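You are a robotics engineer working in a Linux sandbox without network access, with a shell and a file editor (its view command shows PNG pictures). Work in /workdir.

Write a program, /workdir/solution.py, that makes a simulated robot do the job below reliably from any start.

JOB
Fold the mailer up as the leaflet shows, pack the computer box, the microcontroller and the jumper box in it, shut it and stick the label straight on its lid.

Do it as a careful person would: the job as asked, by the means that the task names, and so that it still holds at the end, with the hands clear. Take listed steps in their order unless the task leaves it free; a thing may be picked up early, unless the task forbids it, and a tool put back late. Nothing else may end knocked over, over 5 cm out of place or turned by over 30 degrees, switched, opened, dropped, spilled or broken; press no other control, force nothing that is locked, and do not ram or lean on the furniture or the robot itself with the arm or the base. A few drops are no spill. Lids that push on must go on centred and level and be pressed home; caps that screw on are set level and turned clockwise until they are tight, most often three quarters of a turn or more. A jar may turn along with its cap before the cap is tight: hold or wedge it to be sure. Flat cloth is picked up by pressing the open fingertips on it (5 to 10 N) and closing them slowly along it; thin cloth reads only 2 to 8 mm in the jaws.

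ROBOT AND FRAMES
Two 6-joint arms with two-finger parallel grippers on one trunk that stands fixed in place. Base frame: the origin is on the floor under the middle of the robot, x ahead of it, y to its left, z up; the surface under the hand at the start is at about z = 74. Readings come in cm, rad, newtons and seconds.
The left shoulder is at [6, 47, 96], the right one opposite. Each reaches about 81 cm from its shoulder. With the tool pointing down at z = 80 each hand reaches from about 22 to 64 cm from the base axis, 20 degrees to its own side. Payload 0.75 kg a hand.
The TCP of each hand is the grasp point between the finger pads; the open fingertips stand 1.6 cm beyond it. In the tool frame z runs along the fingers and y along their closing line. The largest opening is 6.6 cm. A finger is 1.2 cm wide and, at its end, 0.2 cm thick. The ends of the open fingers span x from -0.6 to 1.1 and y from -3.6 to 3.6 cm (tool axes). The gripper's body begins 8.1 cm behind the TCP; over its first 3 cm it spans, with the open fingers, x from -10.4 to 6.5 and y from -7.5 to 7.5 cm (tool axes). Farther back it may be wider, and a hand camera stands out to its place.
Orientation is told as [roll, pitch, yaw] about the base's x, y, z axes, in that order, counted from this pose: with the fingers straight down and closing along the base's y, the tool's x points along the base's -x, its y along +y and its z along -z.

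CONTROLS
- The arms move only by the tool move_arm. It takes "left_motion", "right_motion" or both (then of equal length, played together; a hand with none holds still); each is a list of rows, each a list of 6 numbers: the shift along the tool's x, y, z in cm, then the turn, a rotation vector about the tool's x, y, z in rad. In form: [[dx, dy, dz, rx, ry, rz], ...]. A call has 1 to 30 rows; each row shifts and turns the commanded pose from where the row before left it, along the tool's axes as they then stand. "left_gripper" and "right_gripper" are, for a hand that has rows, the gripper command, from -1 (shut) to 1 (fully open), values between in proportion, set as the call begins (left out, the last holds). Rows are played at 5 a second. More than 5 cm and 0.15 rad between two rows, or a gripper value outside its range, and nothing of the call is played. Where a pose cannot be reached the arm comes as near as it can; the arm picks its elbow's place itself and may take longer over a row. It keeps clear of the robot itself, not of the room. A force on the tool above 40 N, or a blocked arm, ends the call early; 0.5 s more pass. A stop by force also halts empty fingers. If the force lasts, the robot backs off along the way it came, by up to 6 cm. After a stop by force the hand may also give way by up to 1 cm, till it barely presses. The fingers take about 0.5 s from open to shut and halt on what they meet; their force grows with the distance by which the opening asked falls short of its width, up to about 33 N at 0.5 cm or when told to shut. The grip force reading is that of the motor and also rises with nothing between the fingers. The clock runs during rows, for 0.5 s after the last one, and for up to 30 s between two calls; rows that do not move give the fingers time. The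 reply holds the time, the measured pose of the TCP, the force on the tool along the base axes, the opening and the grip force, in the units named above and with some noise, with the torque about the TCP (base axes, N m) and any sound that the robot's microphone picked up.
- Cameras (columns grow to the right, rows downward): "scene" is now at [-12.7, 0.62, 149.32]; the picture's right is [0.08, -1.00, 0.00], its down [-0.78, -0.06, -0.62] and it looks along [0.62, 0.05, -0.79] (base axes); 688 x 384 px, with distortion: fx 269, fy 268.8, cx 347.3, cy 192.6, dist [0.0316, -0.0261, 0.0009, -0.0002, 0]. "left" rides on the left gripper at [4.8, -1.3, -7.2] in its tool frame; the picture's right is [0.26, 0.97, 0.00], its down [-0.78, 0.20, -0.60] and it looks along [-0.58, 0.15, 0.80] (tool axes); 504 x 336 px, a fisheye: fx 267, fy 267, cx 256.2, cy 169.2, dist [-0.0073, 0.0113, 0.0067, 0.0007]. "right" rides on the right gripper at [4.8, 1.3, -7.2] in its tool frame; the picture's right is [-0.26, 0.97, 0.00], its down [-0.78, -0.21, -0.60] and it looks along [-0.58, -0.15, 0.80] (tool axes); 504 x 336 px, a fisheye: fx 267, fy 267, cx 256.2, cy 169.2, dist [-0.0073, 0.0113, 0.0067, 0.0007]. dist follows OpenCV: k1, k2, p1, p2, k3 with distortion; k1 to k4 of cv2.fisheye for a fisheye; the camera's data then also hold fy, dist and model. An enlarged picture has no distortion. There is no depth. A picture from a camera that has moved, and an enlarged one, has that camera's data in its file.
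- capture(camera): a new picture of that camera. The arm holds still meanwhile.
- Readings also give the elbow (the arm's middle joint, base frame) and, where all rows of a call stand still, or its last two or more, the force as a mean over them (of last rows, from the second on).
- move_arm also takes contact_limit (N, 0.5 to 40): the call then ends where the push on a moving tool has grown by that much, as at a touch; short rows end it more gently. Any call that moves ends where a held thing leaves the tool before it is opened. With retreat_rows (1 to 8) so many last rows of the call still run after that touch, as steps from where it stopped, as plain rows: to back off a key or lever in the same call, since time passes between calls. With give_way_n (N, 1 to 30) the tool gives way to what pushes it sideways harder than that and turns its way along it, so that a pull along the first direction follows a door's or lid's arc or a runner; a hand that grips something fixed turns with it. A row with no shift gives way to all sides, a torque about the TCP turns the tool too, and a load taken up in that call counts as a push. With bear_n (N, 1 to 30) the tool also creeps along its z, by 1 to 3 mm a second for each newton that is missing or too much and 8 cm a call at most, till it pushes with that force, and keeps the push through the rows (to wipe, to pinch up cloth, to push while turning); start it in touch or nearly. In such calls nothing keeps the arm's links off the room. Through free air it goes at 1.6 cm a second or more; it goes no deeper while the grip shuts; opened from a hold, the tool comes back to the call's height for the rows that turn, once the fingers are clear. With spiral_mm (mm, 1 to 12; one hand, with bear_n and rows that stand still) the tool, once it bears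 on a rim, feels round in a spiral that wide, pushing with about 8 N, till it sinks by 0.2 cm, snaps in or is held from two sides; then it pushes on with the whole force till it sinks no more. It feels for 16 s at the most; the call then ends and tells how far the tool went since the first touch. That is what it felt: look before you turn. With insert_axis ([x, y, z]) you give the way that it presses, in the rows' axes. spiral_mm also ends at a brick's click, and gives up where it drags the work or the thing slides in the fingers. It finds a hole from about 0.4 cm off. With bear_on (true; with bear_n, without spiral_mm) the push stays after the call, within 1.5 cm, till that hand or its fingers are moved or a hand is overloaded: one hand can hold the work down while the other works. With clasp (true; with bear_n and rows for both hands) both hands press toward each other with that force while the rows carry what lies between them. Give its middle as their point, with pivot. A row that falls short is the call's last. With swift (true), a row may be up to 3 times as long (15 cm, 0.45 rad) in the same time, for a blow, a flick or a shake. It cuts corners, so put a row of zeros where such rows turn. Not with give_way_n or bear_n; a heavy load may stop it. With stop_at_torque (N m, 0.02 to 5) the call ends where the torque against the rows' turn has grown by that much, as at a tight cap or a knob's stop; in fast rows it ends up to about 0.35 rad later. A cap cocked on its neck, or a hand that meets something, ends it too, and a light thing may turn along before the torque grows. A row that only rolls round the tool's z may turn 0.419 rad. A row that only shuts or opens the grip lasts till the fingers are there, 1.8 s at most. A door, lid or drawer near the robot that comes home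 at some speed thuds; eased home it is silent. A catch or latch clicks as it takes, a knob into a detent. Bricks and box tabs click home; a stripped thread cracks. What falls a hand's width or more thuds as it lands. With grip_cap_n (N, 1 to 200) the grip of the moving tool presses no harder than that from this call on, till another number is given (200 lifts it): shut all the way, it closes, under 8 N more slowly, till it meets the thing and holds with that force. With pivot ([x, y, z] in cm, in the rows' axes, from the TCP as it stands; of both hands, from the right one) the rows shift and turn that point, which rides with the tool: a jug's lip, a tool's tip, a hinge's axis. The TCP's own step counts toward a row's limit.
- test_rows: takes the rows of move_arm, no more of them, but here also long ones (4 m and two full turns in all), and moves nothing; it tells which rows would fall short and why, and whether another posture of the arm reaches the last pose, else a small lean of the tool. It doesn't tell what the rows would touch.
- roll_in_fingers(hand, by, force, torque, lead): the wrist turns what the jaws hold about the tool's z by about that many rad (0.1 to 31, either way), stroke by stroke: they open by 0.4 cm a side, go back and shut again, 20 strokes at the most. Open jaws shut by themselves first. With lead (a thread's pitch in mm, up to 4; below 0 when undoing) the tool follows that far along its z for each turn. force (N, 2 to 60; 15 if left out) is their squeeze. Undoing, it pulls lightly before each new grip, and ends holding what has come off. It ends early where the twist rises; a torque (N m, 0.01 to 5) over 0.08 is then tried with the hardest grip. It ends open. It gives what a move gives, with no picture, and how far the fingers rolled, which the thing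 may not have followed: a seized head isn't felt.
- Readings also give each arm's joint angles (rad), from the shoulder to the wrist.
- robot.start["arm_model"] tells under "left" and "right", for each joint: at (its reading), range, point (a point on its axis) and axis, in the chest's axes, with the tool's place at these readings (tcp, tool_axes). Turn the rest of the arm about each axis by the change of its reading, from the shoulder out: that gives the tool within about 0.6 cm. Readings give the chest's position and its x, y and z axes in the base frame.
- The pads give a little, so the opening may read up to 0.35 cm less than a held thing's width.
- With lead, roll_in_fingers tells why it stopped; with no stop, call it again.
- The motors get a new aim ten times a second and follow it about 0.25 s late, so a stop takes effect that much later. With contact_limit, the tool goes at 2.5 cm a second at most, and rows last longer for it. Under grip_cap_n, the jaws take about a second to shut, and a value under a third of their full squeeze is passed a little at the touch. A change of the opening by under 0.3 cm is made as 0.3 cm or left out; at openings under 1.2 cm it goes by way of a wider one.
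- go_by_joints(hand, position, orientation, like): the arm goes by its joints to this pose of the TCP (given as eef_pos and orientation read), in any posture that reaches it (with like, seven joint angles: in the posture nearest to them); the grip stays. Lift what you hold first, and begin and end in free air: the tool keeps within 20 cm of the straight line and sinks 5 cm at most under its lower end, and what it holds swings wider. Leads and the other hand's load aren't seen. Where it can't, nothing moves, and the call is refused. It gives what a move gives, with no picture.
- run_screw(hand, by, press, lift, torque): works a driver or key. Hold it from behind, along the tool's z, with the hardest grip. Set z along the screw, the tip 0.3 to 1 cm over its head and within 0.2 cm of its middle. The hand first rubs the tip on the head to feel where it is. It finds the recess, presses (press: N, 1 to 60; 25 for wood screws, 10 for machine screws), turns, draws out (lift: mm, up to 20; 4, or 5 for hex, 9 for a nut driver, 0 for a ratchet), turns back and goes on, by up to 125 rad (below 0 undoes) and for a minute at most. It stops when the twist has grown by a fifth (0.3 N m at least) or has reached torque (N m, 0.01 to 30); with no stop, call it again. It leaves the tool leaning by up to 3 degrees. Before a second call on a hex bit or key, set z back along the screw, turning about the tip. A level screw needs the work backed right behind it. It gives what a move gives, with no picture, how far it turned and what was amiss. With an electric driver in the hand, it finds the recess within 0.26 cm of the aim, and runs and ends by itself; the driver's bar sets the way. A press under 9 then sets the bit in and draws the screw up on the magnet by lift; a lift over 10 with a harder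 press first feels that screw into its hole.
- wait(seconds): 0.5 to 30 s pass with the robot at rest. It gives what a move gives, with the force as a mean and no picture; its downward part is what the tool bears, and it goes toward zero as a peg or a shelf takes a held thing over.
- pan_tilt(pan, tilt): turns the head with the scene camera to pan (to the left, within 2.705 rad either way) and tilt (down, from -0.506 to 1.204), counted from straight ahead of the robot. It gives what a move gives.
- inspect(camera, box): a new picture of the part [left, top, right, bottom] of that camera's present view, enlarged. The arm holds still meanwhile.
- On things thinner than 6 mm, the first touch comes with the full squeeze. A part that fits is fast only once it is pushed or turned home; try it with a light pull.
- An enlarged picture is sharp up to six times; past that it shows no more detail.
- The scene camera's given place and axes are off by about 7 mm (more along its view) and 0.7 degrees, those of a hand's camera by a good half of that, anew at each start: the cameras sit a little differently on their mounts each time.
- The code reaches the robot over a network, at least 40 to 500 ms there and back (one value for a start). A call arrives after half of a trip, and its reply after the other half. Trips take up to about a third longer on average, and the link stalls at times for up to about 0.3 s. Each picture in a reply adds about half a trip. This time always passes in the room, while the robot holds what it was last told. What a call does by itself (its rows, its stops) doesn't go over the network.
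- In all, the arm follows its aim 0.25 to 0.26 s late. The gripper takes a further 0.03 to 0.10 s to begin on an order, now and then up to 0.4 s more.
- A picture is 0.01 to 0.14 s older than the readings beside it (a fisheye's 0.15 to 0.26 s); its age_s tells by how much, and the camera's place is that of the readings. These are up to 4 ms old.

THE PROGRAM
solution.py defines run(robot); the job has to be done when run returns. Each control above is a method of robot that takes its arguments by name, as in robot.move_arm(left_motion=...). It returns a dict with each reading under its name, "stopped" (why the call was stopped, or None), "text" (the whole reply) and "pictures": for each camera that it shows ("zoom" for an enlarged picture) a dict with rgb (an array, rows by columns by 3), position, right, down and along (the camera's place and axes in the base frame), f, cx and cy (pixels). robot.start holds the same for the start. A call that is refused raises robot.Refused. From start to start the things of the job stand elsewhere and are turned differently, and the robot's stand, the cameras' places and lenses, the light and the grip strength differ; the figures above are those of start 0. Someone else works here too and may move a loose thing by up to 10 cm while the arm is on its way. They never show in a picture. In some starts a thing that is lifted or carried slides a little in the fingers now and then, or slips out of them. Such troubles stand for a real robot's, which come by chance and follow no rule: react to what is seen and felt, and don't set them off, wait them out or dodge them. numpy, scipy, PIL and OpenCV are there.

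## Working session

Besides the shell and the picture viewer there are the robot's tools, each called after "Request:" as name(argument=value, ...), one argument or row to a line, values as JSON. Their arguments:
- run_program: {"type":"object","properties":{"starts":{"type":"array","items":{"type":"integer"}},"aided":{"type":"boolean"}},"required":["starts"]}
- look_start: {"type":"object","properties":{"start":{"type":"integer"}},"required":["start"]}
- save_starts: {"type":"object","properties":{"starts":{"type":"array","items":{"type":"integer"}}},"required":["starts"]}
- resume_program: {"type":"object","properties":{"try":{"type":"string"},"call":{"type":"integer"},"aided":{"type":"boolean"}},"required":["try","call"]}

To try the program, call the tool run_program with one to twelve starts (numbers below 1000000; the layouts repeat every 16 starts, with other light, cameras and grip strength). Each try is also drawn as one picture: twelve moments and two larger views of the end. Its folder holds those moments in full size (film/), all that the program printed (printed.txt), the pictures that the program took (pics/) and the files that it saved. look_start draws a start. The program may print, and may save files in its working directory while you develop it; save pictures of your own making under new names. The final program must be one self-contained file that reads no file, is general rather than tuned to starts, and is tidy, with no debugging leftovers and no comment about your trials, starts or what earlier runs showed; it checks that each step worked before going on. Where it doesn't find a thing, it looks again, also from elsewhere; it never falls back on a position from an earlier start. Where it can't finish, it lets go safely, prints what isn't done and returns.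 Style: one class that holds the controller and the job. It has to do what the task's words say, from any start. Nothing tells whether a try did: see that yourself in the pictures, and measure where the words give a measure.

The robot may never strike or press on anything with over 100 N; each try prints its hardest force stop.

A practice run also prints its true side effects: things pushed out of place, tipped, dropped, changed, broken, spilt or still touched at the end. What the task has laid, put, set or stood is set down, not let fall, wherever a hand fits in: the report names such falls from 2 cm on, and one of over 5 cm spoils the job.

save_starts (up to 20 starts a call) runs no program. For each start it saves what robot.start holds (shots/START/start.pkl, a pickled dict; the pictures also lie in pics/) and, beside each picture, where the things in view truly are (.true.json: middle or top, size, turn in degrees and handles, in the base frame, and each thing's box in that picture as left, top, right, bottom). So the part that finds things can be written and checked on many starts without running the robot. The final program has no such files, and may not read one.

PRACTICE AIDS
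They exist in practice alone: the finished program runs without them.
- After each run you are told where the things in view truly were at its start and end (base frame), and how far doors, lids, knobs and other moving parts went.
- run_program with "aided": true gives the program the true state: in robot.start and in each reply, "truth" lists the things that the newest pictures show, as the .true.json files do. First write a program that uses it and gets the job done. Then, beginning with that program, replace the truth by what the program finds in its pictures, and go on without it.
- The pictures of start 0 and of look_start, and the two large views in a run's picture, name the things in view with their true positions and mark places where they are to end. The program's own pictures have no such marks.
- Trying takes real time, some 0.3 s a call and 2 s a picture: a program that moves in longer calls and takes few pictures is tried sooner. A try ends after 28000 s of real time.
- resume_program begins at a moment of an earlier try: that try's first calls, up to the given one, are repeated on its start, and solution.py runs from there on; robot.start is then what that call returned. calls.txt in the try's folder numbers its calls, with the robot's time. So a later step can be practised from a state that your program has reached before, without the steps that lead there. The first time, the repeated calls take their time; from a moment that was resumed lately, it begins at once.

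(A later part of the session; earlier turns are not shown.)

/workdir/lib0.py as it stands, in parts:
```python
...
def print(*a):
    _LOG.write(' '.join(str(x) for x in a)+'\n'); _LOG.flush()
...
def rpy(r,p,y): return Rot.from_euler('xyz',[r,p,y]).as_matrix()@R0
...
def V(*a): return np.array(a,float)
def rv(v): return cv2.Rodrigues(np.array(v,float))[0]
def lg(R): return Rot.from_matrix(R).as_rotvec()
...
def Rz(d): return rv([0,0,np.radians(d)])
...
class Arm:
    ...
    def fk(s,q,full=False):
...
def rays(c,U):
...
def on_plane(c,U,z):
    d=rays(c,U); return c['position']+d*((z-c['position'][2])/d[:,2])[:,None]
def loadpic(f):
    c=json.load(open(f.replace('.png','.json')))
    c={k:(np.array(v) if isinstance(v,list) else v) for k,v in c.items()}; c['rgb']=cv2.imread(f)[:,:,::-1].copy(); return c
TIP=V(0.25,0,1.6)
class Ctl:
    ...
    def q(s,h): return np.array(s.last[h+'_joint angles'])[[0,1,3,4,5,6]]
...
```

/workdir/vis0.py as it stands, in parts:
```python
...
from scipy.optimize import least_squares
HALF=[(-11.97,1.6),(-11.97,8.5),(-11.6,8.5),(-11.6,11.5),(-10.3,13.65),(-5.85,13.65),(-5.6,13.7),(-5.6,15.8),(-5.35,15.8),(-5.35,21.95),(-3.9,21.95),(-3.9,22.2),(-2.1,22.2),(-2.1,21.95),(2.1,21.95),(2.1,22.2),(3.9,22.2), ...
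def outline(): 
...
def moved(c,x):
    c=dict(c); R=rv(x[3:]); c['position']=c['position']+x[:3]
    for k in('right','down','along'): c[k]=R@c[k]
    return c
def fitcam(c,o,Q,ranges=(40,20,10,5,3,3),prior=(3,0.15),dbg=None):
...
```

View /workdir/tmp/a.png

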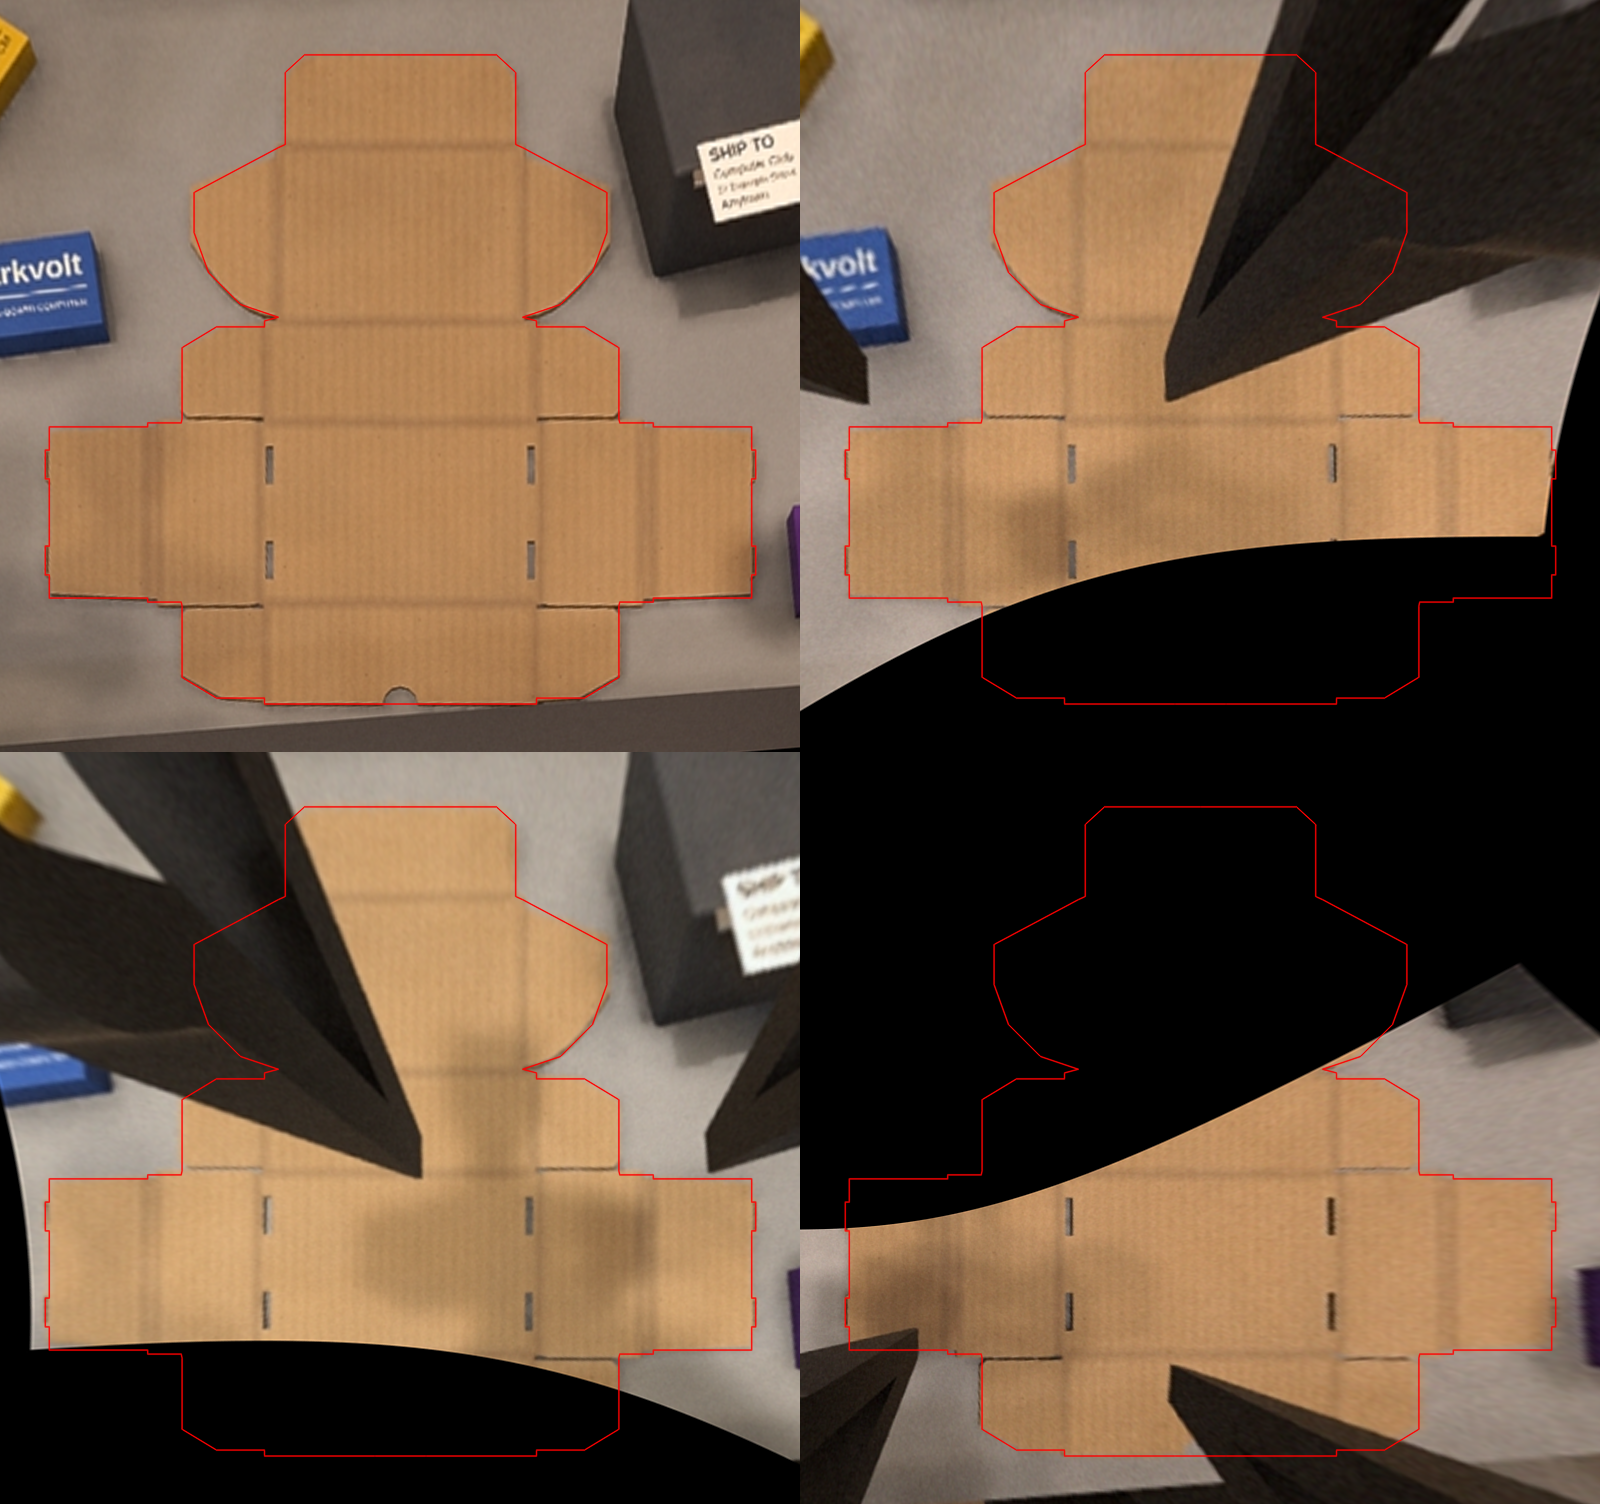

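```bash
cd /workdir; sed -i 's/(13,10),(15,12),(17.5,12.9),(20,12.9),(22.8,7.64)/(12.8,9.7),(14.6,11.7),(17.0,13.0),(20.2,13.0),(22.8,7.64)/; s/(-5.35,21.95),(-3.9/(-5.2,21.95),(-3.9/; s/(5.35,21.95),(5.35,15.8)/(5.2,21.95),(5.35,15.8)/' vis0.py
cat > an5.py <<'E'
from vis0 import *
import glob,re,ast
CAM={'left':V(4.8,-1.3,-7.2),'right':V(4.8,1.3,-7.2)}
out=[]
for s,o,yaw in ((3,V(34.5,-0.3,74),-4.4),(1,V(34.2,-3.4,74),-18),(12,V(30,-12.3,74),2)):
    Q=Rz(yaw); d=f'runs/019_start{s}'
    sh=[l for l in open(d+'/log.txt') if l.startswith('shot')]
    fs=[f for f in sorted(glob.glob(d+'/pics/*.png')) if re.search('left|right',f) and '000_' not in f]
    print('start',s)
    c=loadpic(d+'/pics/005_zoom.png'); x,a,b,m=fitcam(c,o,Q); print('scene',x[:3],np.degrees(x[3:]),a,b)
    for l,f in zip(sh,fs):
        h=l.split()[2]; q,p,e=[np.array(ast.literal_eval(a)) for a in re.findall(r'\[.*?\]',l)]; R=rpy(*e)
        c=loadpic(f); x,a,b,m=fitcam(c,o,Q,ranges=(40,30,20,10,5,3,3))
        tip=p+R@TIP; dt=c['position']+x[:3]+rv(x[3:])@(tip-c['position'])-tip
        print(h[0],q[[0,1,3,4,5,6]],'rot',np.degrees(x[3:]).round(1),'tool',np.degrees(R.T@x[3:]).round(1),'dtip',dt.round(1),'tool',(R.T@dt).round(1),a,b)
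        out.append((s,h,q,p,R,x,dt,a,b))
pickle.dump(out,open('tmp/err.pkl','wb'))
E
python3 an5.py
```

```text
start 3
scene [ 0.19 -0.38 -0.43] [-0.43  0.08  0.25] 200 206
l [0.91 0.45 1.42 0.   1.28 0.91] rot [-0.2 -3.8 -2.9] tool [ 0.2 -3.8  2.9] dtip [-0.3 -1.1  0.4] tool [ 0.3 -1.1 -0.4] 101 108
l [0.91 0.56 1.53 0.   1.05 0.91] rot [-0.5 -3.7 -3.5] tool [ 0.5 -3.7  3.5] dtip [-0.5 -1.1  0.3] tool [ 0.5 -1.1 -0.3] 82 89
l [ 0.88  0.29  2.02  0.26  0.33 -0.39] rot [-0.2 -4.1 -3.2] tool [-1.4 -2.2  4.5] dtip [-1.  -1.2  0.6] tool [-0.8 -1.5 -0.3] 118 124
l [ 0.52  0.35  2.19  1.4   0.68 -2.24] rot [ 2.8 -2.9 -3.2] tool [0.2 2.8 4.3] dtip [-1.1  0.2 -0.7] tool [ 0.7 -1.1  0.3] 148 153
l [ 0.51  0.36  2.18  1.38  0.69 -0.66] rot [ 2.8 -2.9 -2.9] tool [-2.8  0.   4.1] dtip [-1.3  0.2 -0.6] tool [1.3 0.5 0.3] 115 118
l [0.7  0.33 1.98 0.45 0.65 0.36] rot [ 0.5 -3.8 -3.2] tool [-0.6 -2.5  4.3] dtip [-0.5 -0.5  0.3] tool [ 0.5 -0.6 -0.1] 104 109
l [ 0.7   0.33  1.98  0.44  0.65 -1.2 ] rot [ 0.5 -3.9 -3.4] tool [-2.5  0.5  4.5] dtip [-0.3 -0.5  0.2] tool [-0.5 -0.3  0. ] 138 147
l [ 0.7   0.27  1.99  0.41  0.7  -2.74] rot [ 0.7 -3.9 -3.4] tool [0.7 2.6 4.5] dtip [-0.2 -0.7  0.3] tool [-0.2  0.7 -0.1] 86 89
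l [ 0.95  0.52  1.37  0.    1.25 -2.2 ] rot [-1.1 -4.1 -2.9] tool [-1.   4.1  2.9] dtip [-0.4 -0.9  0.3] tool [-0.4  0.9 -0.3] 87 90
l [ 0.95  0.52  1.37  0.    1.25 -2.2 ] rot [-1.1 -3.9 -2.9] tool [-1.   3.9  2.9] dtip [-0.3 -0.9  0.3] tool [-0.3  0.9 -0.3] 89 90
l [0.94 0.53 1.37 0.   1.25 0.94] rot [-0.2 -3.8 -2.8] tool [ 0.2 -3.8  2.8] dtip [-0.4 -1.2  0.3] tool [ 0.4 -1.2 -0.3] 103 109
l [ 0.73  0.47  1.64  0.04  0.51 -0.08] rot [ 0.1 -4.  -3.6] tool [-0.7 -2.8  4.5] dtip [-0.7 -1.1  0.6] tool [-0.5 -1.3 -0.4] 82 88
l [0.92 0.45 1.42 0.01 1.28 0.91] rot [-0.3 -3.8 -2.8] tool [ 0.3 -3.8  2.8] dtip [-0.3 -1.1  0.4] tool [ 0.3 -1.1 -0.4] 104 108
r [0.91 0.44 1.44 0.   1.26 0.91] rot [ 2.7  5.2 -2. ] tool [-2.7  5.2  1.9] dtip [-0.7 -0.1  1. ] tool [ 0.7 -0.1 -1. ] 103 108
r [ 0.91  0.55  1.54 -0.    1.05  0.91] rot [ 2.6  4.7 -3. ] tool [-2.6  4.7  2.9] dtip [-0.6 -0.2  0.9] tool [ 0.6 -0.2 -0.9] 81 86
r [ 0.87  0.28  2.04  0.27  0.32 -0.41] rot [ 2.4  2.9 -4.3] tool [-1.1 -0.6  5.6] dtip [ 0.5 -1.2  0.6] tool [ 0.4 -1.  -0.9] 115 122
r [ 0.5   0.34  2.21  1.39  0.68 -2.24] rot [ 4.5  0.2 -4.9] tool [ 3.3 -4.5  3.6] dtip [ 2.1 -1.1  1.2] tool [-0.1 -2.1 -1.6] 148 156
r [ 0.49  0.35  2.2   1.38  0.69 -0.68] rot [ 4.1  0.4 -4.8] tool [-4.1 -3.2  3.6] dtip [ 1.5 -0.8  1.4] tool [-1.5  0.4 -1.5] 116 126
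r [0.68 0.32 2.   0.45 0.65 0.34] rot [ 3.5  3.  -3.8] tool [-3.5  1.5  4.6] dtip [ 0.2 -0.3  1.2] tool [-0.2  0.1 -1.2] 103 108
r [ 0.69  0.32  2.    0.45  0.65 -1.23] rot [ 3.8  2.5 -3.8] tool [-1.1 -3.8  4.4] dtip [ 0.7 -0.6  1. ] tool [ 0.2 -0.7 -1.1] 138 144
r [ 0.69  0.26  2.    0.42  0.7  -2.76] rot [ 4.2  2.9 -3.5] tool [ 4.3 -1.6  4.2] dtip [ 0.9 -0.   1.3] tool [ 0.9 -0.4 -1.2] 91 94
r [ 0.94  0.49  1.42 -0.01  1.23 -2.2 ] rot [ 4.   5.  -2.1] tool [ 4.  -5.   2.1] dtip [-0.1 -0.2  0.8] tool [-0.1  0.2 -0.8] 90 96
r [ 0.94  0.49  1.41 -0.01  1.24 -2.2 ] rot [ 4.1  4.9 -2. ] tool [ 4.1 -4.9  2. ] dtip [-0.1 -0.3  0.8] tool [-0.1  0.3 -0.8] 91 95
r [0.93 0.51 1.4  0.   1.24 0.93] rot [ 2.4  5.3 -1.9] tool [-2.4  5.3  1.9] dtip [-0.8 -0.2  0.9] tool [ 0.8 -0.2 -0.9] 103 107
r [ 0.72  0.45  1.67  0.06  0.51 -0.11] rot [ 2.9  3.1 -3.4] tool [-2.   0.2  5.1] dtip [ 0.2 -1.3  0.5] tool [ 0.4 -1.1 -0.8] 87 93
r [0.91 0.44 1.44 0.   1.27 0.91] rot [ 2.9  5.2 -1.8] tool [-2.9  5.2  1.8] dtip [-0.7 -0.2  1.1] tool [ 0.7 -0.2 -1.1] 115 120
start 1
scene [ 0.08  0.21 -0.04] [-0.02  0.32 -0.41] 179 191
l [ 0.96  0.53  1.29 -0.    1.32  0.96] rot [-0.1  1.   0.6] tool [ 0.1  1.  -0.6] dtip [-0.2 -0.3 -0.1] tool [ 0.2 -0.3  0.1] 107 112
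l [ 0.96  0.64  1.4  -0.    1.11  0.96] rot [-0.3  0.8  0.7] tool [ 0.3  0.8 -0.7] dtip [-0.2 -0.2 -0.1] tool [ 0.2 -0.2  0.1] 74 81
l [ 0.94  0.35  1.93  0.16  0.35 -0.24] rot [-0.6  0.6  0.8] tool [ 0.3 -0.2 -1.1] dtip [ 0.2 -0.1 -0.2] tool [-0.1  0.1  0.2] 116 123
l [ 0.6   0.38  2.14  1.42  0.64 -2.19] rot [-0.9  0.3  1.1] tool [-0.6 -0.9 -1. ] dtip [ 0.3 -0.3  0.1] tool [-0.3  0.3  0.1] 138 145
l [ 0.59  0.39  2.13  1.42  0.64 -0.62] rot [-0.6  0.5  0.9] tool [ 0.6 -0.3 -1. ] dtip [ 0.3 -0.3  0.2] tool [-0.3 -0.4  0.1] 107 110
l [0.76 0.37 1.91 0.41 0.66 0.46] rot [-0.4  0.8  0.9] tool [ 0.4  0.5 -1.2] dtip [ 0.  -0.3  0.1] tool [-0.  -0.3  0.1] 97 100
l [ 0.77  0.37  1.9   0.4   0.66 -1.09] rot [-0.7  0.5  0.9] tool [ 0.2 -0.7 -1. ] dtip [ 0.1 -0.2 -0.1] tool [-0.1  0.1  0.1] 125 137
l [ 0.77  0.32  1.91  0.38  0.7  -2.65] rot [-1.1  0.8  0.8] tool [-1.1 -0.5 -1. ] dtip [ 0.1 -0.2 -0.1] tool [0.1 0.1 0.2] 97 104
l [ 0.99  0.59  1.25  0.    1.31 -2.15] rot [-1.   1.1  0.5] tool [-1.  -1.1 -0.5] dtip [-0.1  0.  -0.2] tool [-0.1 -0.   0.2] 74 77
l [ 0.99  0.59  1.24  0.    1.31 -2.15] rot [-1.   1.1  0.5] tool [-1.  -1.1 -0.5] dtip [-0.1  0.  -0.2] tool [-0.1 -0.   0.2] 74 77
l [0.98 0.61 1.23 0.   1.31 0.98] rot [-0.2  1.   0.6] tool [ 0.2  1.  -0.6] dtip [-0.2 -0.3 -0.1] tool [ 0.2 -0.3  0.1] 99 108
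l [ 0.78  0.52  1.56  0.    0.54 -0.  ] rot [-0.4  0.6  1. ] tool [ 0.1  0.1 -1.2] dtip [-0.  -0.1 -0. ] tool [-0.  -0.1  0.1] 77 85
l [0.96 0.53 1.3  0.   1.32 0.96] rot [0.  1.1 0.6] tool [-0.   1.1 -0.6] dtip [-0.2 -0.3 -0. ] tool [ 0.2 -0.3  0. ] 102 110
r [0.87 0.35 1.58 0.   1.21 0.87] rot [-1.9 -1.2  5.1] tool [ 1.9 -1.2 -5.1] dtip [ 0.3 -0.3 -0.6] tool [-0.3 -0.3  0.6] 88 95
r [0.87 0.47 1.69 0.   0.99 0.87] rot [-1.7 -0.8  5.4] tool [ 1.7 -0.7 -5.4] dtip [ 0.2 -0.3 -0.5] tool [-0.2 -0.3  0.5] 77 88
r [ 0.82  0.22  2.14  0.4   0.29 -0.58] rot [-4.4 -3.5  7.6] tool [ 0.7  2.  -9.2] dtip [-0.5  0.  -0.6] tool [0.5 0.5 0.4] 57 90
r [ 0.41  0.31  2.27  1.36  0.73 -2.32] rot [-0.2 -3.5  4.6] tool [-0.8  0.2 -5.8] dtip [-0.5  0.6 -0.4] tool [-0.1  0.5  0.7] 132 138
r [ 0.41  0.32  2.26  1.35  0.73 -0.74] rot [-0.9 -3.6  4.5] tool [ 0.9  0.6 -5.7] dtip [-0.5  0.3 -0.6] tool [ 0.5 -0.2  0.6] 129 137
r [0.62 0.27 2.09 0.49 0.64 0.24] rot [-1.4 -2.   5.5] tool [ 1.4  0.  -5.8] dtip [-0.2 -0.1 -0.6] tool [ 0.2 -0.3  0.6] 94 103
r [ 0.63  0.26  2.09  0.48  0.64 -1.32] rot [-0.9 -1.9  5.5] tool [-0.1  0.9 -5.9] dtip [-0.2  0.3 -0.6] tool [-0.   0.2  0.6] 125 144
r [ 0.63  0.21  2.09  0.44  0.69 -2.83] rot [-1.4 -1.7  5.8] tool [-1.5 -0.3 -6. ] dtip [-0.6  0.2 -0.5] tool [-0.6 -0.   0.5] 83 87
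r [ 0.91  0.41  1.55 -0.01  1.18 -2.23] rot [-1.7 -0.5  5.5] tool [-1.7  0.5 -5.5] dtip [-0.2  0.1 -0.6] tool [-0.2 -0.1  0.6] 74 78
r [ 0.91  0.41  1.55 -0.01  1.18 -2.23] rot [-1.6 -0.3  5.4] tool [-1.6  0.3 -5.4] dtip [-0.2  0.1 -0.6] tool [-0.2 -0.1  0.6] 73 78
r [0.9  0.43 1.54 0.   1.19 0.89] rot [-0.5  1.8  3.5] tool [ 0.5  1.7 -3.5] dtip [ 1.2 -0.   0.5] tool [-1.2 -0.  -0.5] 77 94
r [ 0.67  0.39  1.77  0.12  0.46 -0.2 ] rot [-2.9 -2.3  5.2] tool [ 0.6  0.4 -6.3] dtip [ 0.3  0.1 -0.5] tool [ 0.  -0.2  0.6] 78 84
r [0.87 0.35 1.57 0.   1.22 0.87] rot [-2.2 -1.   5.2] tool [ 2.2 -1.  -5.2] dtip [ 0.2 -0.2 -0.5] tool [-0.2 -0.2  0.5] 96 103
start 12
scene [-0.36  0.93 -0.73] [ 0.05  0.12 -0.84] 159 166
l [1.11 0.78 0.86 0.   1.51 1.11] rot [-0.1 -2.2 -4.6] tool [ 0.1 -2.2  4.6] dtip [ 0.2 -0.4  0.1] tool [-0.2 -0.4 -0.1] 106 107
l [1.12 0.83 1.02 0.   1.29 1.11] rot [ 0.6 -2.9 -5. ] tool [-0.6 -2.9  5. ] dtip [ 0.1 -0.3 -0.2] tool [-0.1 -0.3  0.2] 93 100
l [ 1.13  0.49  1.68 -0.1   0.45  0.17] rot [ 0.2 -3.5 -4.2] tool [-0.5 -1.6  5.2] dtip [-0.2 -0.8  0.6] tool [-0.8 -0.6 -0.2] 105 114
l [ 0.87  0.43  2.02  1.5   0.48 -2.03] rot [ 1.3 -4.5 -2.8] tool [-1.3  1.3  5.2] dtip [ 0.2  0.2 -0.1] tool [ 0.2  0.2 -0.1] 133 154
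l [ 0.86  0.45  2.02  1.5   0.49 -0.47] rot [ 2.3 -4.7 -2.5] tool [-2.3 -1.6  5.1] dtip [ 0.3  0.8 -0.5] tool [-0.3  1.  -0.2] 113 117
l [0.98 0.48 1.72 0.31 0.67 0.75] rot [ 0.1 -3.7 -4. ] tool [-0.2 -2.1  5.1] dtip [0.3 0.1 0.1] tool [-0.3  0.1 -0.1] 99 105
l [ 0.98  0.48  1.72  0.3   0.68 -0.79] rot [-0.8 -3.3 -4.4] tool [-1.6 -0.8  5.2] dtip [ 0.2 -0.7  0.3] tool [-0.8  0.2 -0.1] 133 145
l [ 0.99  0.43  1.72  0.29  0.71 -2.35] rot [ 0.1 -2.5 -4.9] tool [0.1 0.7 5.4] dtip [-0.4 -0.6  0.5] tool [-0.4  0.8 -0.3] 81 86
l [ 1.14  0.84  0.8  -0.01  1.5  -2.  ] rot [-0.9 -0.8 -5.3] tool [-0.9  0.8  5.3] dtip [-0.5 -0.8 -0.1] tool [-0.5  0.8  0.1] 65 73
l [ 1.14  0.84  0.8  -0.01  1.5  -2.  ] rot [-0.9 -0.9 -5.1] tool [-0.9  0.9  5.1] dtip [-0.6 -0.7 -0.1] tool [-0.6  0.7  0.1] 64 73
l [ 1.13  0.87  0.75 -0.    1.52  1.13] rot [-0.1 -2.2 -4.6] tool [ 0.2 -2.2  4.6] dtip [ 0.2 -0.4  0.1] tool [-0.2 -0.4 -0. ] 103 109
l [ 0.97  0.65  1.31 -0.15  0.67  0.29] rot [ 0.7 -3.8 -4.7] tool [-0.4 -2.2  5.6] dtip [-0.  -0.7  0.5] tool [-0.7 -0.5 -0.2] 78 87
l [1.11 0.77 0.87 0.   1.5  1.11] rot [ 0.1 -2.1 -4.6] tool [-0.  -2.1  4.6] dtip [ 0.2 -0.5  0.1] tool [-0.2 -0.5 -0.1] 103 108
r [0.79 0.07 1.98 0.   1.09 0.79] rot [ 2.8  2.7 -1.1] tool [-2.8  2.7  1.1] dtip [-1.   0.2  0.8] tool [ 1.   0.2 -0.8] 104 110
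r [0.79 0.22 2.09 0.   0.83 0.79] rot [ 2.8  2.6 -2.1] tool [-2.8  2.6  2.1] dtip [-0.8 -0.1  0.8] tool [ 0.8 -0.1 -0.8] 78 84
r [ 0.69 -0.01  2.48  0.78  0.25 -1.08] rot [ 1.6  0.1 -3.1] tool [ 0.8 -1.3  3.1] dtip [ 0.1 -1.2  0.7] tool [ 0.5 -0.7 -1.1] 113 122
r [ 0.14  0.18  2.52  1.27  0.83 -2.51] rot [-0.6 -7.   4.9] tool [ 1.5  0.7 -8.4] dtip [ 0.9 -1.9  0.4] tool [ 1.  -0.9 -1.6] 55 80
r [ 0.14  0.19  2.5   1.26  0.83 -0.95] rot [ 1.8 -2.  -4.3] tool [-1.9 -4.5  1.6] dtip [ 0.9 -1.   1.1] tool [-0.9  0.  -1.5] 112 121
r [ 0.44  0.06  2.41  0.57  0.6  -0.03] rot [ 2.5  0.1 -2.9] tool [-2.5 -0.9  2.8] dtip [ 0.  -0.3  1.2] tool [-0.   0.2 -1.2] 103 111
r [ 0.45  0.05  2.4   0.57  0.61 -1.58] rot [ 3.1 -0.2 -2.8] tool [ 1.2 -3.1  2.6] dtip [ 0.3 -0.8  0.9] tool [ 0.4 -0.3 -1.1] 136 144
r [ 0.84  0.13  1.97 -0.01  1.04 -2.3 ] rot [ 4.2  2.7 -1.4] tool [ 4.2 -2.7  1.4] dtip [-0.4 -0.5  0.6] tool [-0.4  0.5 -0.6] 85 95
r [ 0.84  0.13  1.97 -0.01  1.04 -2.3 ] rot [ 4.2  2.8 -1.4] tool [ 4.2 -2.8  1.4] dtip [-0.3 -0.5  0.6] tool [-0.3  0.5 -0.6] 85 95
r [ 0.83  0.15  1.96 -0.    1.04  0.83] rot [ 2.7  2.6 -1.3] tool [-2.7  2.6  1.2] dtip [-0.9  0.1  0.7] tool [ 0.9  0.1 -0.7] 93 100
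r [ 0.54  0.17  2.12  0.34  0.36 -0.53] rot [ 1.9  0.2 -2.9] tool [ 0.2 -1.2  3.2] dtip [-0.3 -1.2  0.7] tool [ 0.6 -0.7 -1.1] 80 87
r [0.8  0.07 1.98 0.   1.09 0.8 ] rot [ 3.   2.8 -1. ] tool [-3.   2.8  1. ] dtip [-1.   0.2  0.8] tool [ 1.   0.2 -0.8] 110 116
```

```bash
cd /workdir; cat > an6.py <<'E'
from vis0 import *
D=pickle.load(open('tmp/err.pkl','rb'))
CAM={'left':V(4.8,-1.3,-7.2),'right':V(4.8,1.3,-7.2)}
def grav(A,q):
    p,R,J,P=A.fk(q,True); ax=J[3:].T; G=np.zeros(6)
    for m,c,n in ((0.8,(P[1]+P[2])/2,2),(0.85,(P[2]+P[4])/2,3),(0.95,(P[4]+p)/2,6)):
        G[:n]+=m*0.0981*(np.cross(c-P[:n],[0,0,-1])*ax[:n]).sum(1)
    return G
for s in (3,1,12):
    st=pickle.load(open(f'shots/{s}/start.pkl','rb')); arms={h:Arm(st['arm_model'][h],V(0.01,0,95.99)) for h in H}
    for h in H:
        rows=[d for d in D if d[0]==s and d[1]==h and d[7]/d[8]>0.85]; A=arms[h]
        for mode in ('dq','dq+grav','dq+grav+base'):
            def res(z):
                r=[]
                for _,_,q,p,R,x,dt,a,b in rows:
                    q=q[[0,1,3,4,5,6]]; p0,R0_=A.fk(q); dq=z[:6].copy()
                    if 'grav' in mode: dq+=z[12:18]*grav(A,q)
                    p1,R1=A.fk(q+dq); dR=R1@R0_.T; Rt=dR@R; pt=p+p1-p0
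                    if 'base' in mode: B=rv(z[21:24]); pt=B@(pt-A.pt[0])+A.pt[0]+z[18:21]; Rt=B@Rt
                    cp=pt+Rt@(CAM[h]+z[6:9]); cR=Rt@rv(z[9:12])@R.T
                    r+=[*(cp-(p+R@CAM[h]+x[:3]))/0.1,*np.degrees(lg(cR@rv(x[3:]).T))/0.25]
                return np.r_[r,z[:6]/0.05,z[6:9]/0.3,z[9:12]/0.01,z[12:18]/0.02,z[18:21]/1,z[21:24]/0.05]
            z=least_squares(res,np.zeros(24),x_scale=np.r_[[.05]*6,[.3]*3,[.01]*3,[.02]*6,[1]*3,[.05]*3]).x; r=res(z)[:-24].reshape(-1,6)
            print(s,h,mode,len(rows),'rms cm',(r[:,:3].std(0)*.1).round(2),'deg',(r[:,3:].std(0)*.25).round(2),'dq',np.degrees(z[:6]).round(1),'cam',z[6:9].round(2),np.degrees(z[9:12]).round(1),'g',np.degrees(z[12:18]).round(2),'base',z[18:21].round(1),np.degrees(z[21:]).round(1))
E
python3 an6.py
```

```text
3 left dq 13 rms cm [0.11 0.18 0.09] deg [0.24 0.19 0.19] dq [ 2.2 -0.9  1.  -2.9 -2.8  0.1] cam [ 0.11 -0.08 -0.05] [-0.2 -0.  -0. ] g [0. 0. 0. 0. 0. 0.] base [0. 0. 0.] [0. 0. 0.]
3 left dq+grav 13 rms cm [0.11 0.17 0.08] deg [0.26 0.17 0.15] dq [ 2.2 -1.4  0.9 -2.9 -2.8  0.1] cam [ 0.11 -0.07 -0.02] [-0.2 -0.1 -0. ] g [-0.    0.07  0.01  1.05  0.21 -0.  ] base [0. 0. 0.] [0. 0. 0.]
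3 left dq+grav+base 13 rms cm [0.09 0.1  0.05] deg [0.18 0.1  0.16] dq [ 0.6  1.3 -1.5 -3.3 -2.2 -0.6] cam [ 0.08 -0.09 -0.14] [-0.2  0.   0. ] g [ 0.    0.01 -0.16  0.33  0.14  0.  ] base [-1.5  0.3  0.4] [-0.   0.5 -0.6]
3 right dq 13 rms cm [0.12 0.14 0.1 ] deg [0.31 0.2  0.25] dq [-2.5 -0.4  0.   6.3  1.3 -2.5] cam [ 0.37 -0.04 -0.48] [ 0.3  0.  -0.1] g [0. 0. 0. 0. 0. 0.] base [0. 0. 0.] [0. 0. 0.]
3 right dq+grav 13 rms cm [0.12 0.13 0.09] deg [0.3  0.23 0.16] dq [-2.5  0.2 -0.   6.5  1.3 -2.5] cam [ 0.37 -0.03 -0.48] [ 0.4 -0.  -0.1] g [-0.   -0.07  0.    1.14 -0.56  0.  ] base [0. 0. 0.] [0. 0. 0.]
3 right dq+grav+base 13 rms cm [0.08 0.09 0.07] deg [0.18 0.12 0.12] dq [-1.2 -0.4 -0.7  5.9  1.8 -1.7] cam [ 0.35  0.01 -0.58] [ 0.6  0.1 -0.1] g [-0.    0.07 -0.37  0.28  0.06  0.  ] base [-0.3 -0.8 -0.2] [-0.2  0.7 -0.8]
1 left dq 13 rms cm [0.06 0.06 0.07] deg [0.13 0.09 0.11] dq [-0.3  0.3 -0.5  1.2  0.4 -0.1] cam [ 0.08 -0.16  0.13] [-0.3 -0.1  0. ] g [0. 0. 0. 0. 0. 0.] base [0. 0. 0.] [0. 0. 0.]
1 left dq+grav 13 rms cm [0.06 0.06 0.07] deg [0.12 0.09 0.1 ] dq [-0.3  0.4 -0.6  1.2  0.4 -0.1] cam [ 0.07 -0.17  0.11] [-0.3 -0.1  0. ] g [ 0.   -0.01  0.04  0.22 -0.26  0.  ] base [0. 0. 0.] [0. 0. 0.]
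1 left dq+grav+base 13 rms cm [0.06 0.05 0.07] deg [0.11 0.06 0.1 ] dq [ 0.1 -0.3 -0.1  1.2  0.4  0.3] cam [ 0.08 -0.17  0.13] [-0.4 -0.1  0. ] g [-0.    0.04 -0.05  0.15 -0.06  0.  ] base [ 0.3  0.2 -0.1] [0.1 0.  0. ]
1 right dq 11 rms cm [0.11 0.11 0.08] deg [0.2  0.29 0.18] dq [ 0.7  0.4 -0.2 -1.7  0.4 -3.9] cam [-0.15 -0.14  0.33] [ 0.3 -0.3 -0.1] g [0. 0. 0. 0. 0. 0.] base [0. 0. 0.] [0. 0. 0.]
1 right dq+grav 11 rms cm [0.1  0.1  0.09] deg [0.19 0.26 0.15] dq [ 0.7 -1.   0.4 -1.8  0.4 -3.8] cam [-0.15 -0.15  0.38] [ 0.2 -0.3 -0.1] g [ 0.    0.21 -0.18 -0.52  0.44 -0.  ] base [0. 0. 0.] [0. 0. 0.]
1 right dq+grav+base 11 rms cm [0.07 0.06 0.07] deg [0.16 0.12 0.14] dq [-0.1  0.7  0.3 -1.3  0.4 -4.9] cam [-0.16 -0.17  0.29] [ 0.1 -0.3 -0.2] g [-0.    0.03 -0.06  0.15 -0.21 -0.  ] base [-0.3  0.6  0. ] [ 0.1 -0.7 -0.1]
12 left dq 13 rms cm [0.08 0.12 0.14] deg [0.27 0.24 0.29] dq [ 0.9  0.6 -0.  -1.2 -1.8 -3.6] cam [-0.26  0.22 -0.55] [-0.5 -0.7  0.1] g [0. 0. 0. 0. 0. 0.] base [0. 0. 0.] [0. 0. 0.]
12 left dq+grav 13 rms cm [0.07 0.13 0.11] deg [0.27 0.23 0.3 ] dq [ 0.9 -0.9  1.4 -1.2 -1.7 -3.6] cam [-0.25  0.22 -0.43] [-0.5 -0.7  0.1] g [-0.    0.16 -0.38  0.14  0.83  0.  ] base [0. 0. 0.] [0. 0. 0.]
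12 left dq+grav+base 13 rms cm [0.07 0.09 0.1 ] deg [0.24 0.22 0.24] dq [ 0.2  0.9  0.6 -0.9 -1.6 -4.2] cam [-0.23  0.2  -0.36] [-0.4 -0.7  0.1] g [ 0.    0.06 -0.59 -0.11  0.29  0.  ] base [-0.6  0.3  0.8] [ 0.8  0.1 -0.2]
12 right dq 11 rms cm [0.14 0.15 0.09] deg [0.27 0.22 0.16] dq [-2.2 -1.3  1.3  5.1 -0.3 -3.3] cam [ 0.29  0.21 -0.47] [ 0.4  0.  -0.2] g [0. 0. 0. 0. 0. 0.] base [0. 0. 0.] [0. 0. 0.]
12 right dq+grav 11 rms cm [0.13 0.15 0.09] deg [0.28 0.25 0.14] dq [-2.2 -1.   1.   5.2 -0.3 -3.3] cam [ 0.29  0.22 -0.49] [ 0.4 -0.  -0.2] g [ 0.   -0.04  0.11  0.8  -0.2   0.  ] base [0. 0. 0.] [0. 0. 0.]
12 right dq+grav+base 11 rms cm [0.11 0.07 0.09] deg [0.2  0.15 0.14] dq [-0.9  0.7  0.1  5.1 -0.2 -2.8] cam [ 0.32  0.3  -0.3 ] [ 0.6  0.  -0.2] g [-0.    0.01 -0.08  0.78  0.3  -0.  ] base [-0.3 -0.7  0.2] [ 0.6 -0.6 -0.7]
```

```bash
cd /workdir; cat > an7.py <<'E'
from vis0 import *
o=V(34.5,-0.3,74);Q=Rz(-4.4)
def ray(f,uvs):
    c=loadpic(f'runs/019_start3/pics/{f}.png'); x,a,b,m=fitcam(c,o,Q); c=moved(c,x); return c,[(c['position'][[0,2]],d[[0,2]]) for d in rays(c,uvs)]
c1,r1=ray('077_right',np.array([(420,443),(420,352),(420,283)])/1.5)
c2,r2=ray('057_right',np.array([(1180-756,418),(1180-756,339),(1180-756,279)])/1.5)
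for a,b in zip(r1,r2):
    t=np.linalg.solve(np.c_[a[1],-b[1]],b[0]-a[0]); print(a[0]+a[1]*t[0])
print(on_plane(c1,np.array([(420,283)])/1.5,74))
c=loadpic('runs/019_start3/pics/005_zoom.png'); x,a,b,m=fitcam(c,o,Q); c=moved(c,x)
col=c['rgb'][:,100].astype(float).sum(1); v=np.argmin(np.diff(col)[250:])+250.5; d=rays(c,[(100,v)])[0]; print(v,on_plane(c,[(100,v)],83),on_plane(c,[(100,v)],82),on_plane(c,[(100,v)],74))
for r in (r1,r2):
    t=np.linalg.solve(np.c_[r[0][1],-d[[0,2]]],c['position'][[0,2]]-r[0][0]); e=r[0][0]+r[0][1]*t[0]; print('top edge',e,'bottom z',r[1][0][1]+r[1][1][1]*(e[0]-r[1][0][0])/r[1][1][0])
E
python3 an7.py
```

```text
[20.33 83.89]
[18.84 77.76]
[19.45 72.97]
[[21.24 -7.73 74.  ]]
340.5 [[17.85 20.23 83.  ]] [[18.31 20.54 82.  ]] [[21.99 23.04 74.  ]]
top edge [17.59 83.56] bottom z 77.30079255866507
top edge [17.92 82.84] bottom z 77.11307435007923
```

```bash
cd /workdir
python3 - <<'E'
from lib0 import *
D=pickle.load(open('tmp/err.pkl','rb'))
st=pickle.load(open('shots/3/start.pkl','rb')); print(st['arm_model']['left']); print(st['arm_model']['right']); print([k for k in st])
for s in (3,1,12):
    st=pickle.load(open(f'shots/{s}/start.pkl','rb')); arms={h:Arm(st['arm_model'][h],V(0.01,0,95.99)) for h in H}
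    print(st['chest position'] if 'chest position' in st else None)
    for h in H:
        r=np.array([np.r_[arms[h].fk(d[2][[0,1,3,4,5,6]])[0]-d[3],np.degrees(lg(arms[h].fk(d[2][[0,1,3,4,5,6]])[1]@d[4].T))] for d in D if d[0]==s and d[1]==h])
        print(s,h,r.mean(0),r.std(0))
E
```

```text
{'at': [0.76672, 0.37804, 0.0, 1.42506, 0.00209, 1.35822, 0.76079], 'range': [[-3.05433, 3.05433], [-1.81514, 1.22173], [0.0, 0.0], [0.03491, 3.10669], [-3.05433, 3.05433], [-1.8326, 2.19911], [-3.05433, 3.05433]], 'point': [[6.0, 47.0, -4.81], [6.0, 47.0, 0.0], [6.0, 47.0, 0.0], [17.96, 35.48, 25.68], [31.98, 21.97, 21.08], [38.99, 15.22, 18.77], [38.82, 15.35, 8.3]], 'axis': [[0.0, 0.0, -1.0], [0.6938, 0.7202, 0.0], [0.0, 0.0, 0.0], [0.6938, 0.7202, 0.0], [-0.7008, 0.6751, 0.2303], [0.6934, 0.7205, -0.0021], [0.0157, -0.0122, 0.9998]], 'slides': [False, False, False, False, False, False, False], 'tcp': [38.68, 15.47, -1.2], 'tool_axes': [[-0.9999, 0.0046, 0.0149], [0.0047, 0.9999, 0.0121], [-0.0149, 0.0122, -0.9998]]}
{'at': [0.72134, 0.19827, 0.0, 1.57568, -0.0014, 1.38841, 0.71716], 'range': [[-3.05433, 3.05433], [-1.81514, 1.22173], [0.0, 0.0], [0.03491, 3.10669], [-3.05433, 3.05433], [-1.8326, 2.19911], [-3.05433, 3.05433]], 'point': [[6.0, -47.0, -4.8], [6.0, -47.0, 0.0], [6.0, -47.0, 0.0], [14.82, -39.24, 28.24], [29.53, -26.31, 24.21], [36.89, -19.84, 22.19], [36.73, -19.99, 11.72]], 'axis': [[0.0, 0.0, 1.0], [-0.6604, 0.7509, 0.0], [0.0, 0.0, 0.0], [-0.6604, 0.7509, 0.0], [0.7355, 0.6468, -0.2018], [-0.6606, 0.7508, -0.0013], [-0.0147, -0.0147, -0.9998]], 'slides': [False, False, False, False, False, False, False], 'tcp': [36.6, -20.13, 2.22], 'tool_axes': [[-0.9999, -0.0035, 0.014], [-0.0037, 0.9999, -0.0147], [-0.0139, -0.0147, -0.9998]]}
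['stopped', 'text', 'time_s', 'left_eef_pos', 'left_orientation', 'left_contact_force', 'left_torque', 'left_grip_width', 'left_grip_force', 'left_joint angles', 'left_elbow', 'right_eef_pos', 'right_orientation', 'right_contact_force', 'right_torque', 'right_grip_width', 'right_grip_force', 'right_joint angles', 'right_elbow', 'chest position', 'chest axes', 'head pan, tilt', 'pictures', 'arm_model']
[0.02, 0.01, 96.0]
3 left [ 0.01 -0.   -0.02 -0.    0.03  0.01] [0.02 0.02 0.02 0.05 0.06 0.05]
3 right [ 0.01  0.   -0.02 -0.02  0.01  0.01] [0.03 0.03 0.03 0.04 0.06 0.06]
[0.01, -0.01, 95.99]
1 left [ 0.01  0.02 -0.02  0.02  0.01  0.01] [0.02 0.02 0.02 0.05 0.07 0.05]
1 right [ 0.   -0.01 -0.03 -0.03  0.   -0.03] [0.02 0.03 0.03 0.05 0.05 0.07]
[0.02, 0.0, 96.01]
12 left [ 0.03  0.01 -0.01  0.02 -0.01 -0.01] [0.03 0.02 0.04 0.05 0.04 0.05]
12 right [ 0.02 -0.    0.01 -0.01 -0.02  0.03] [0.03 0.02 0.03 0.07 0.07 0.03]
```

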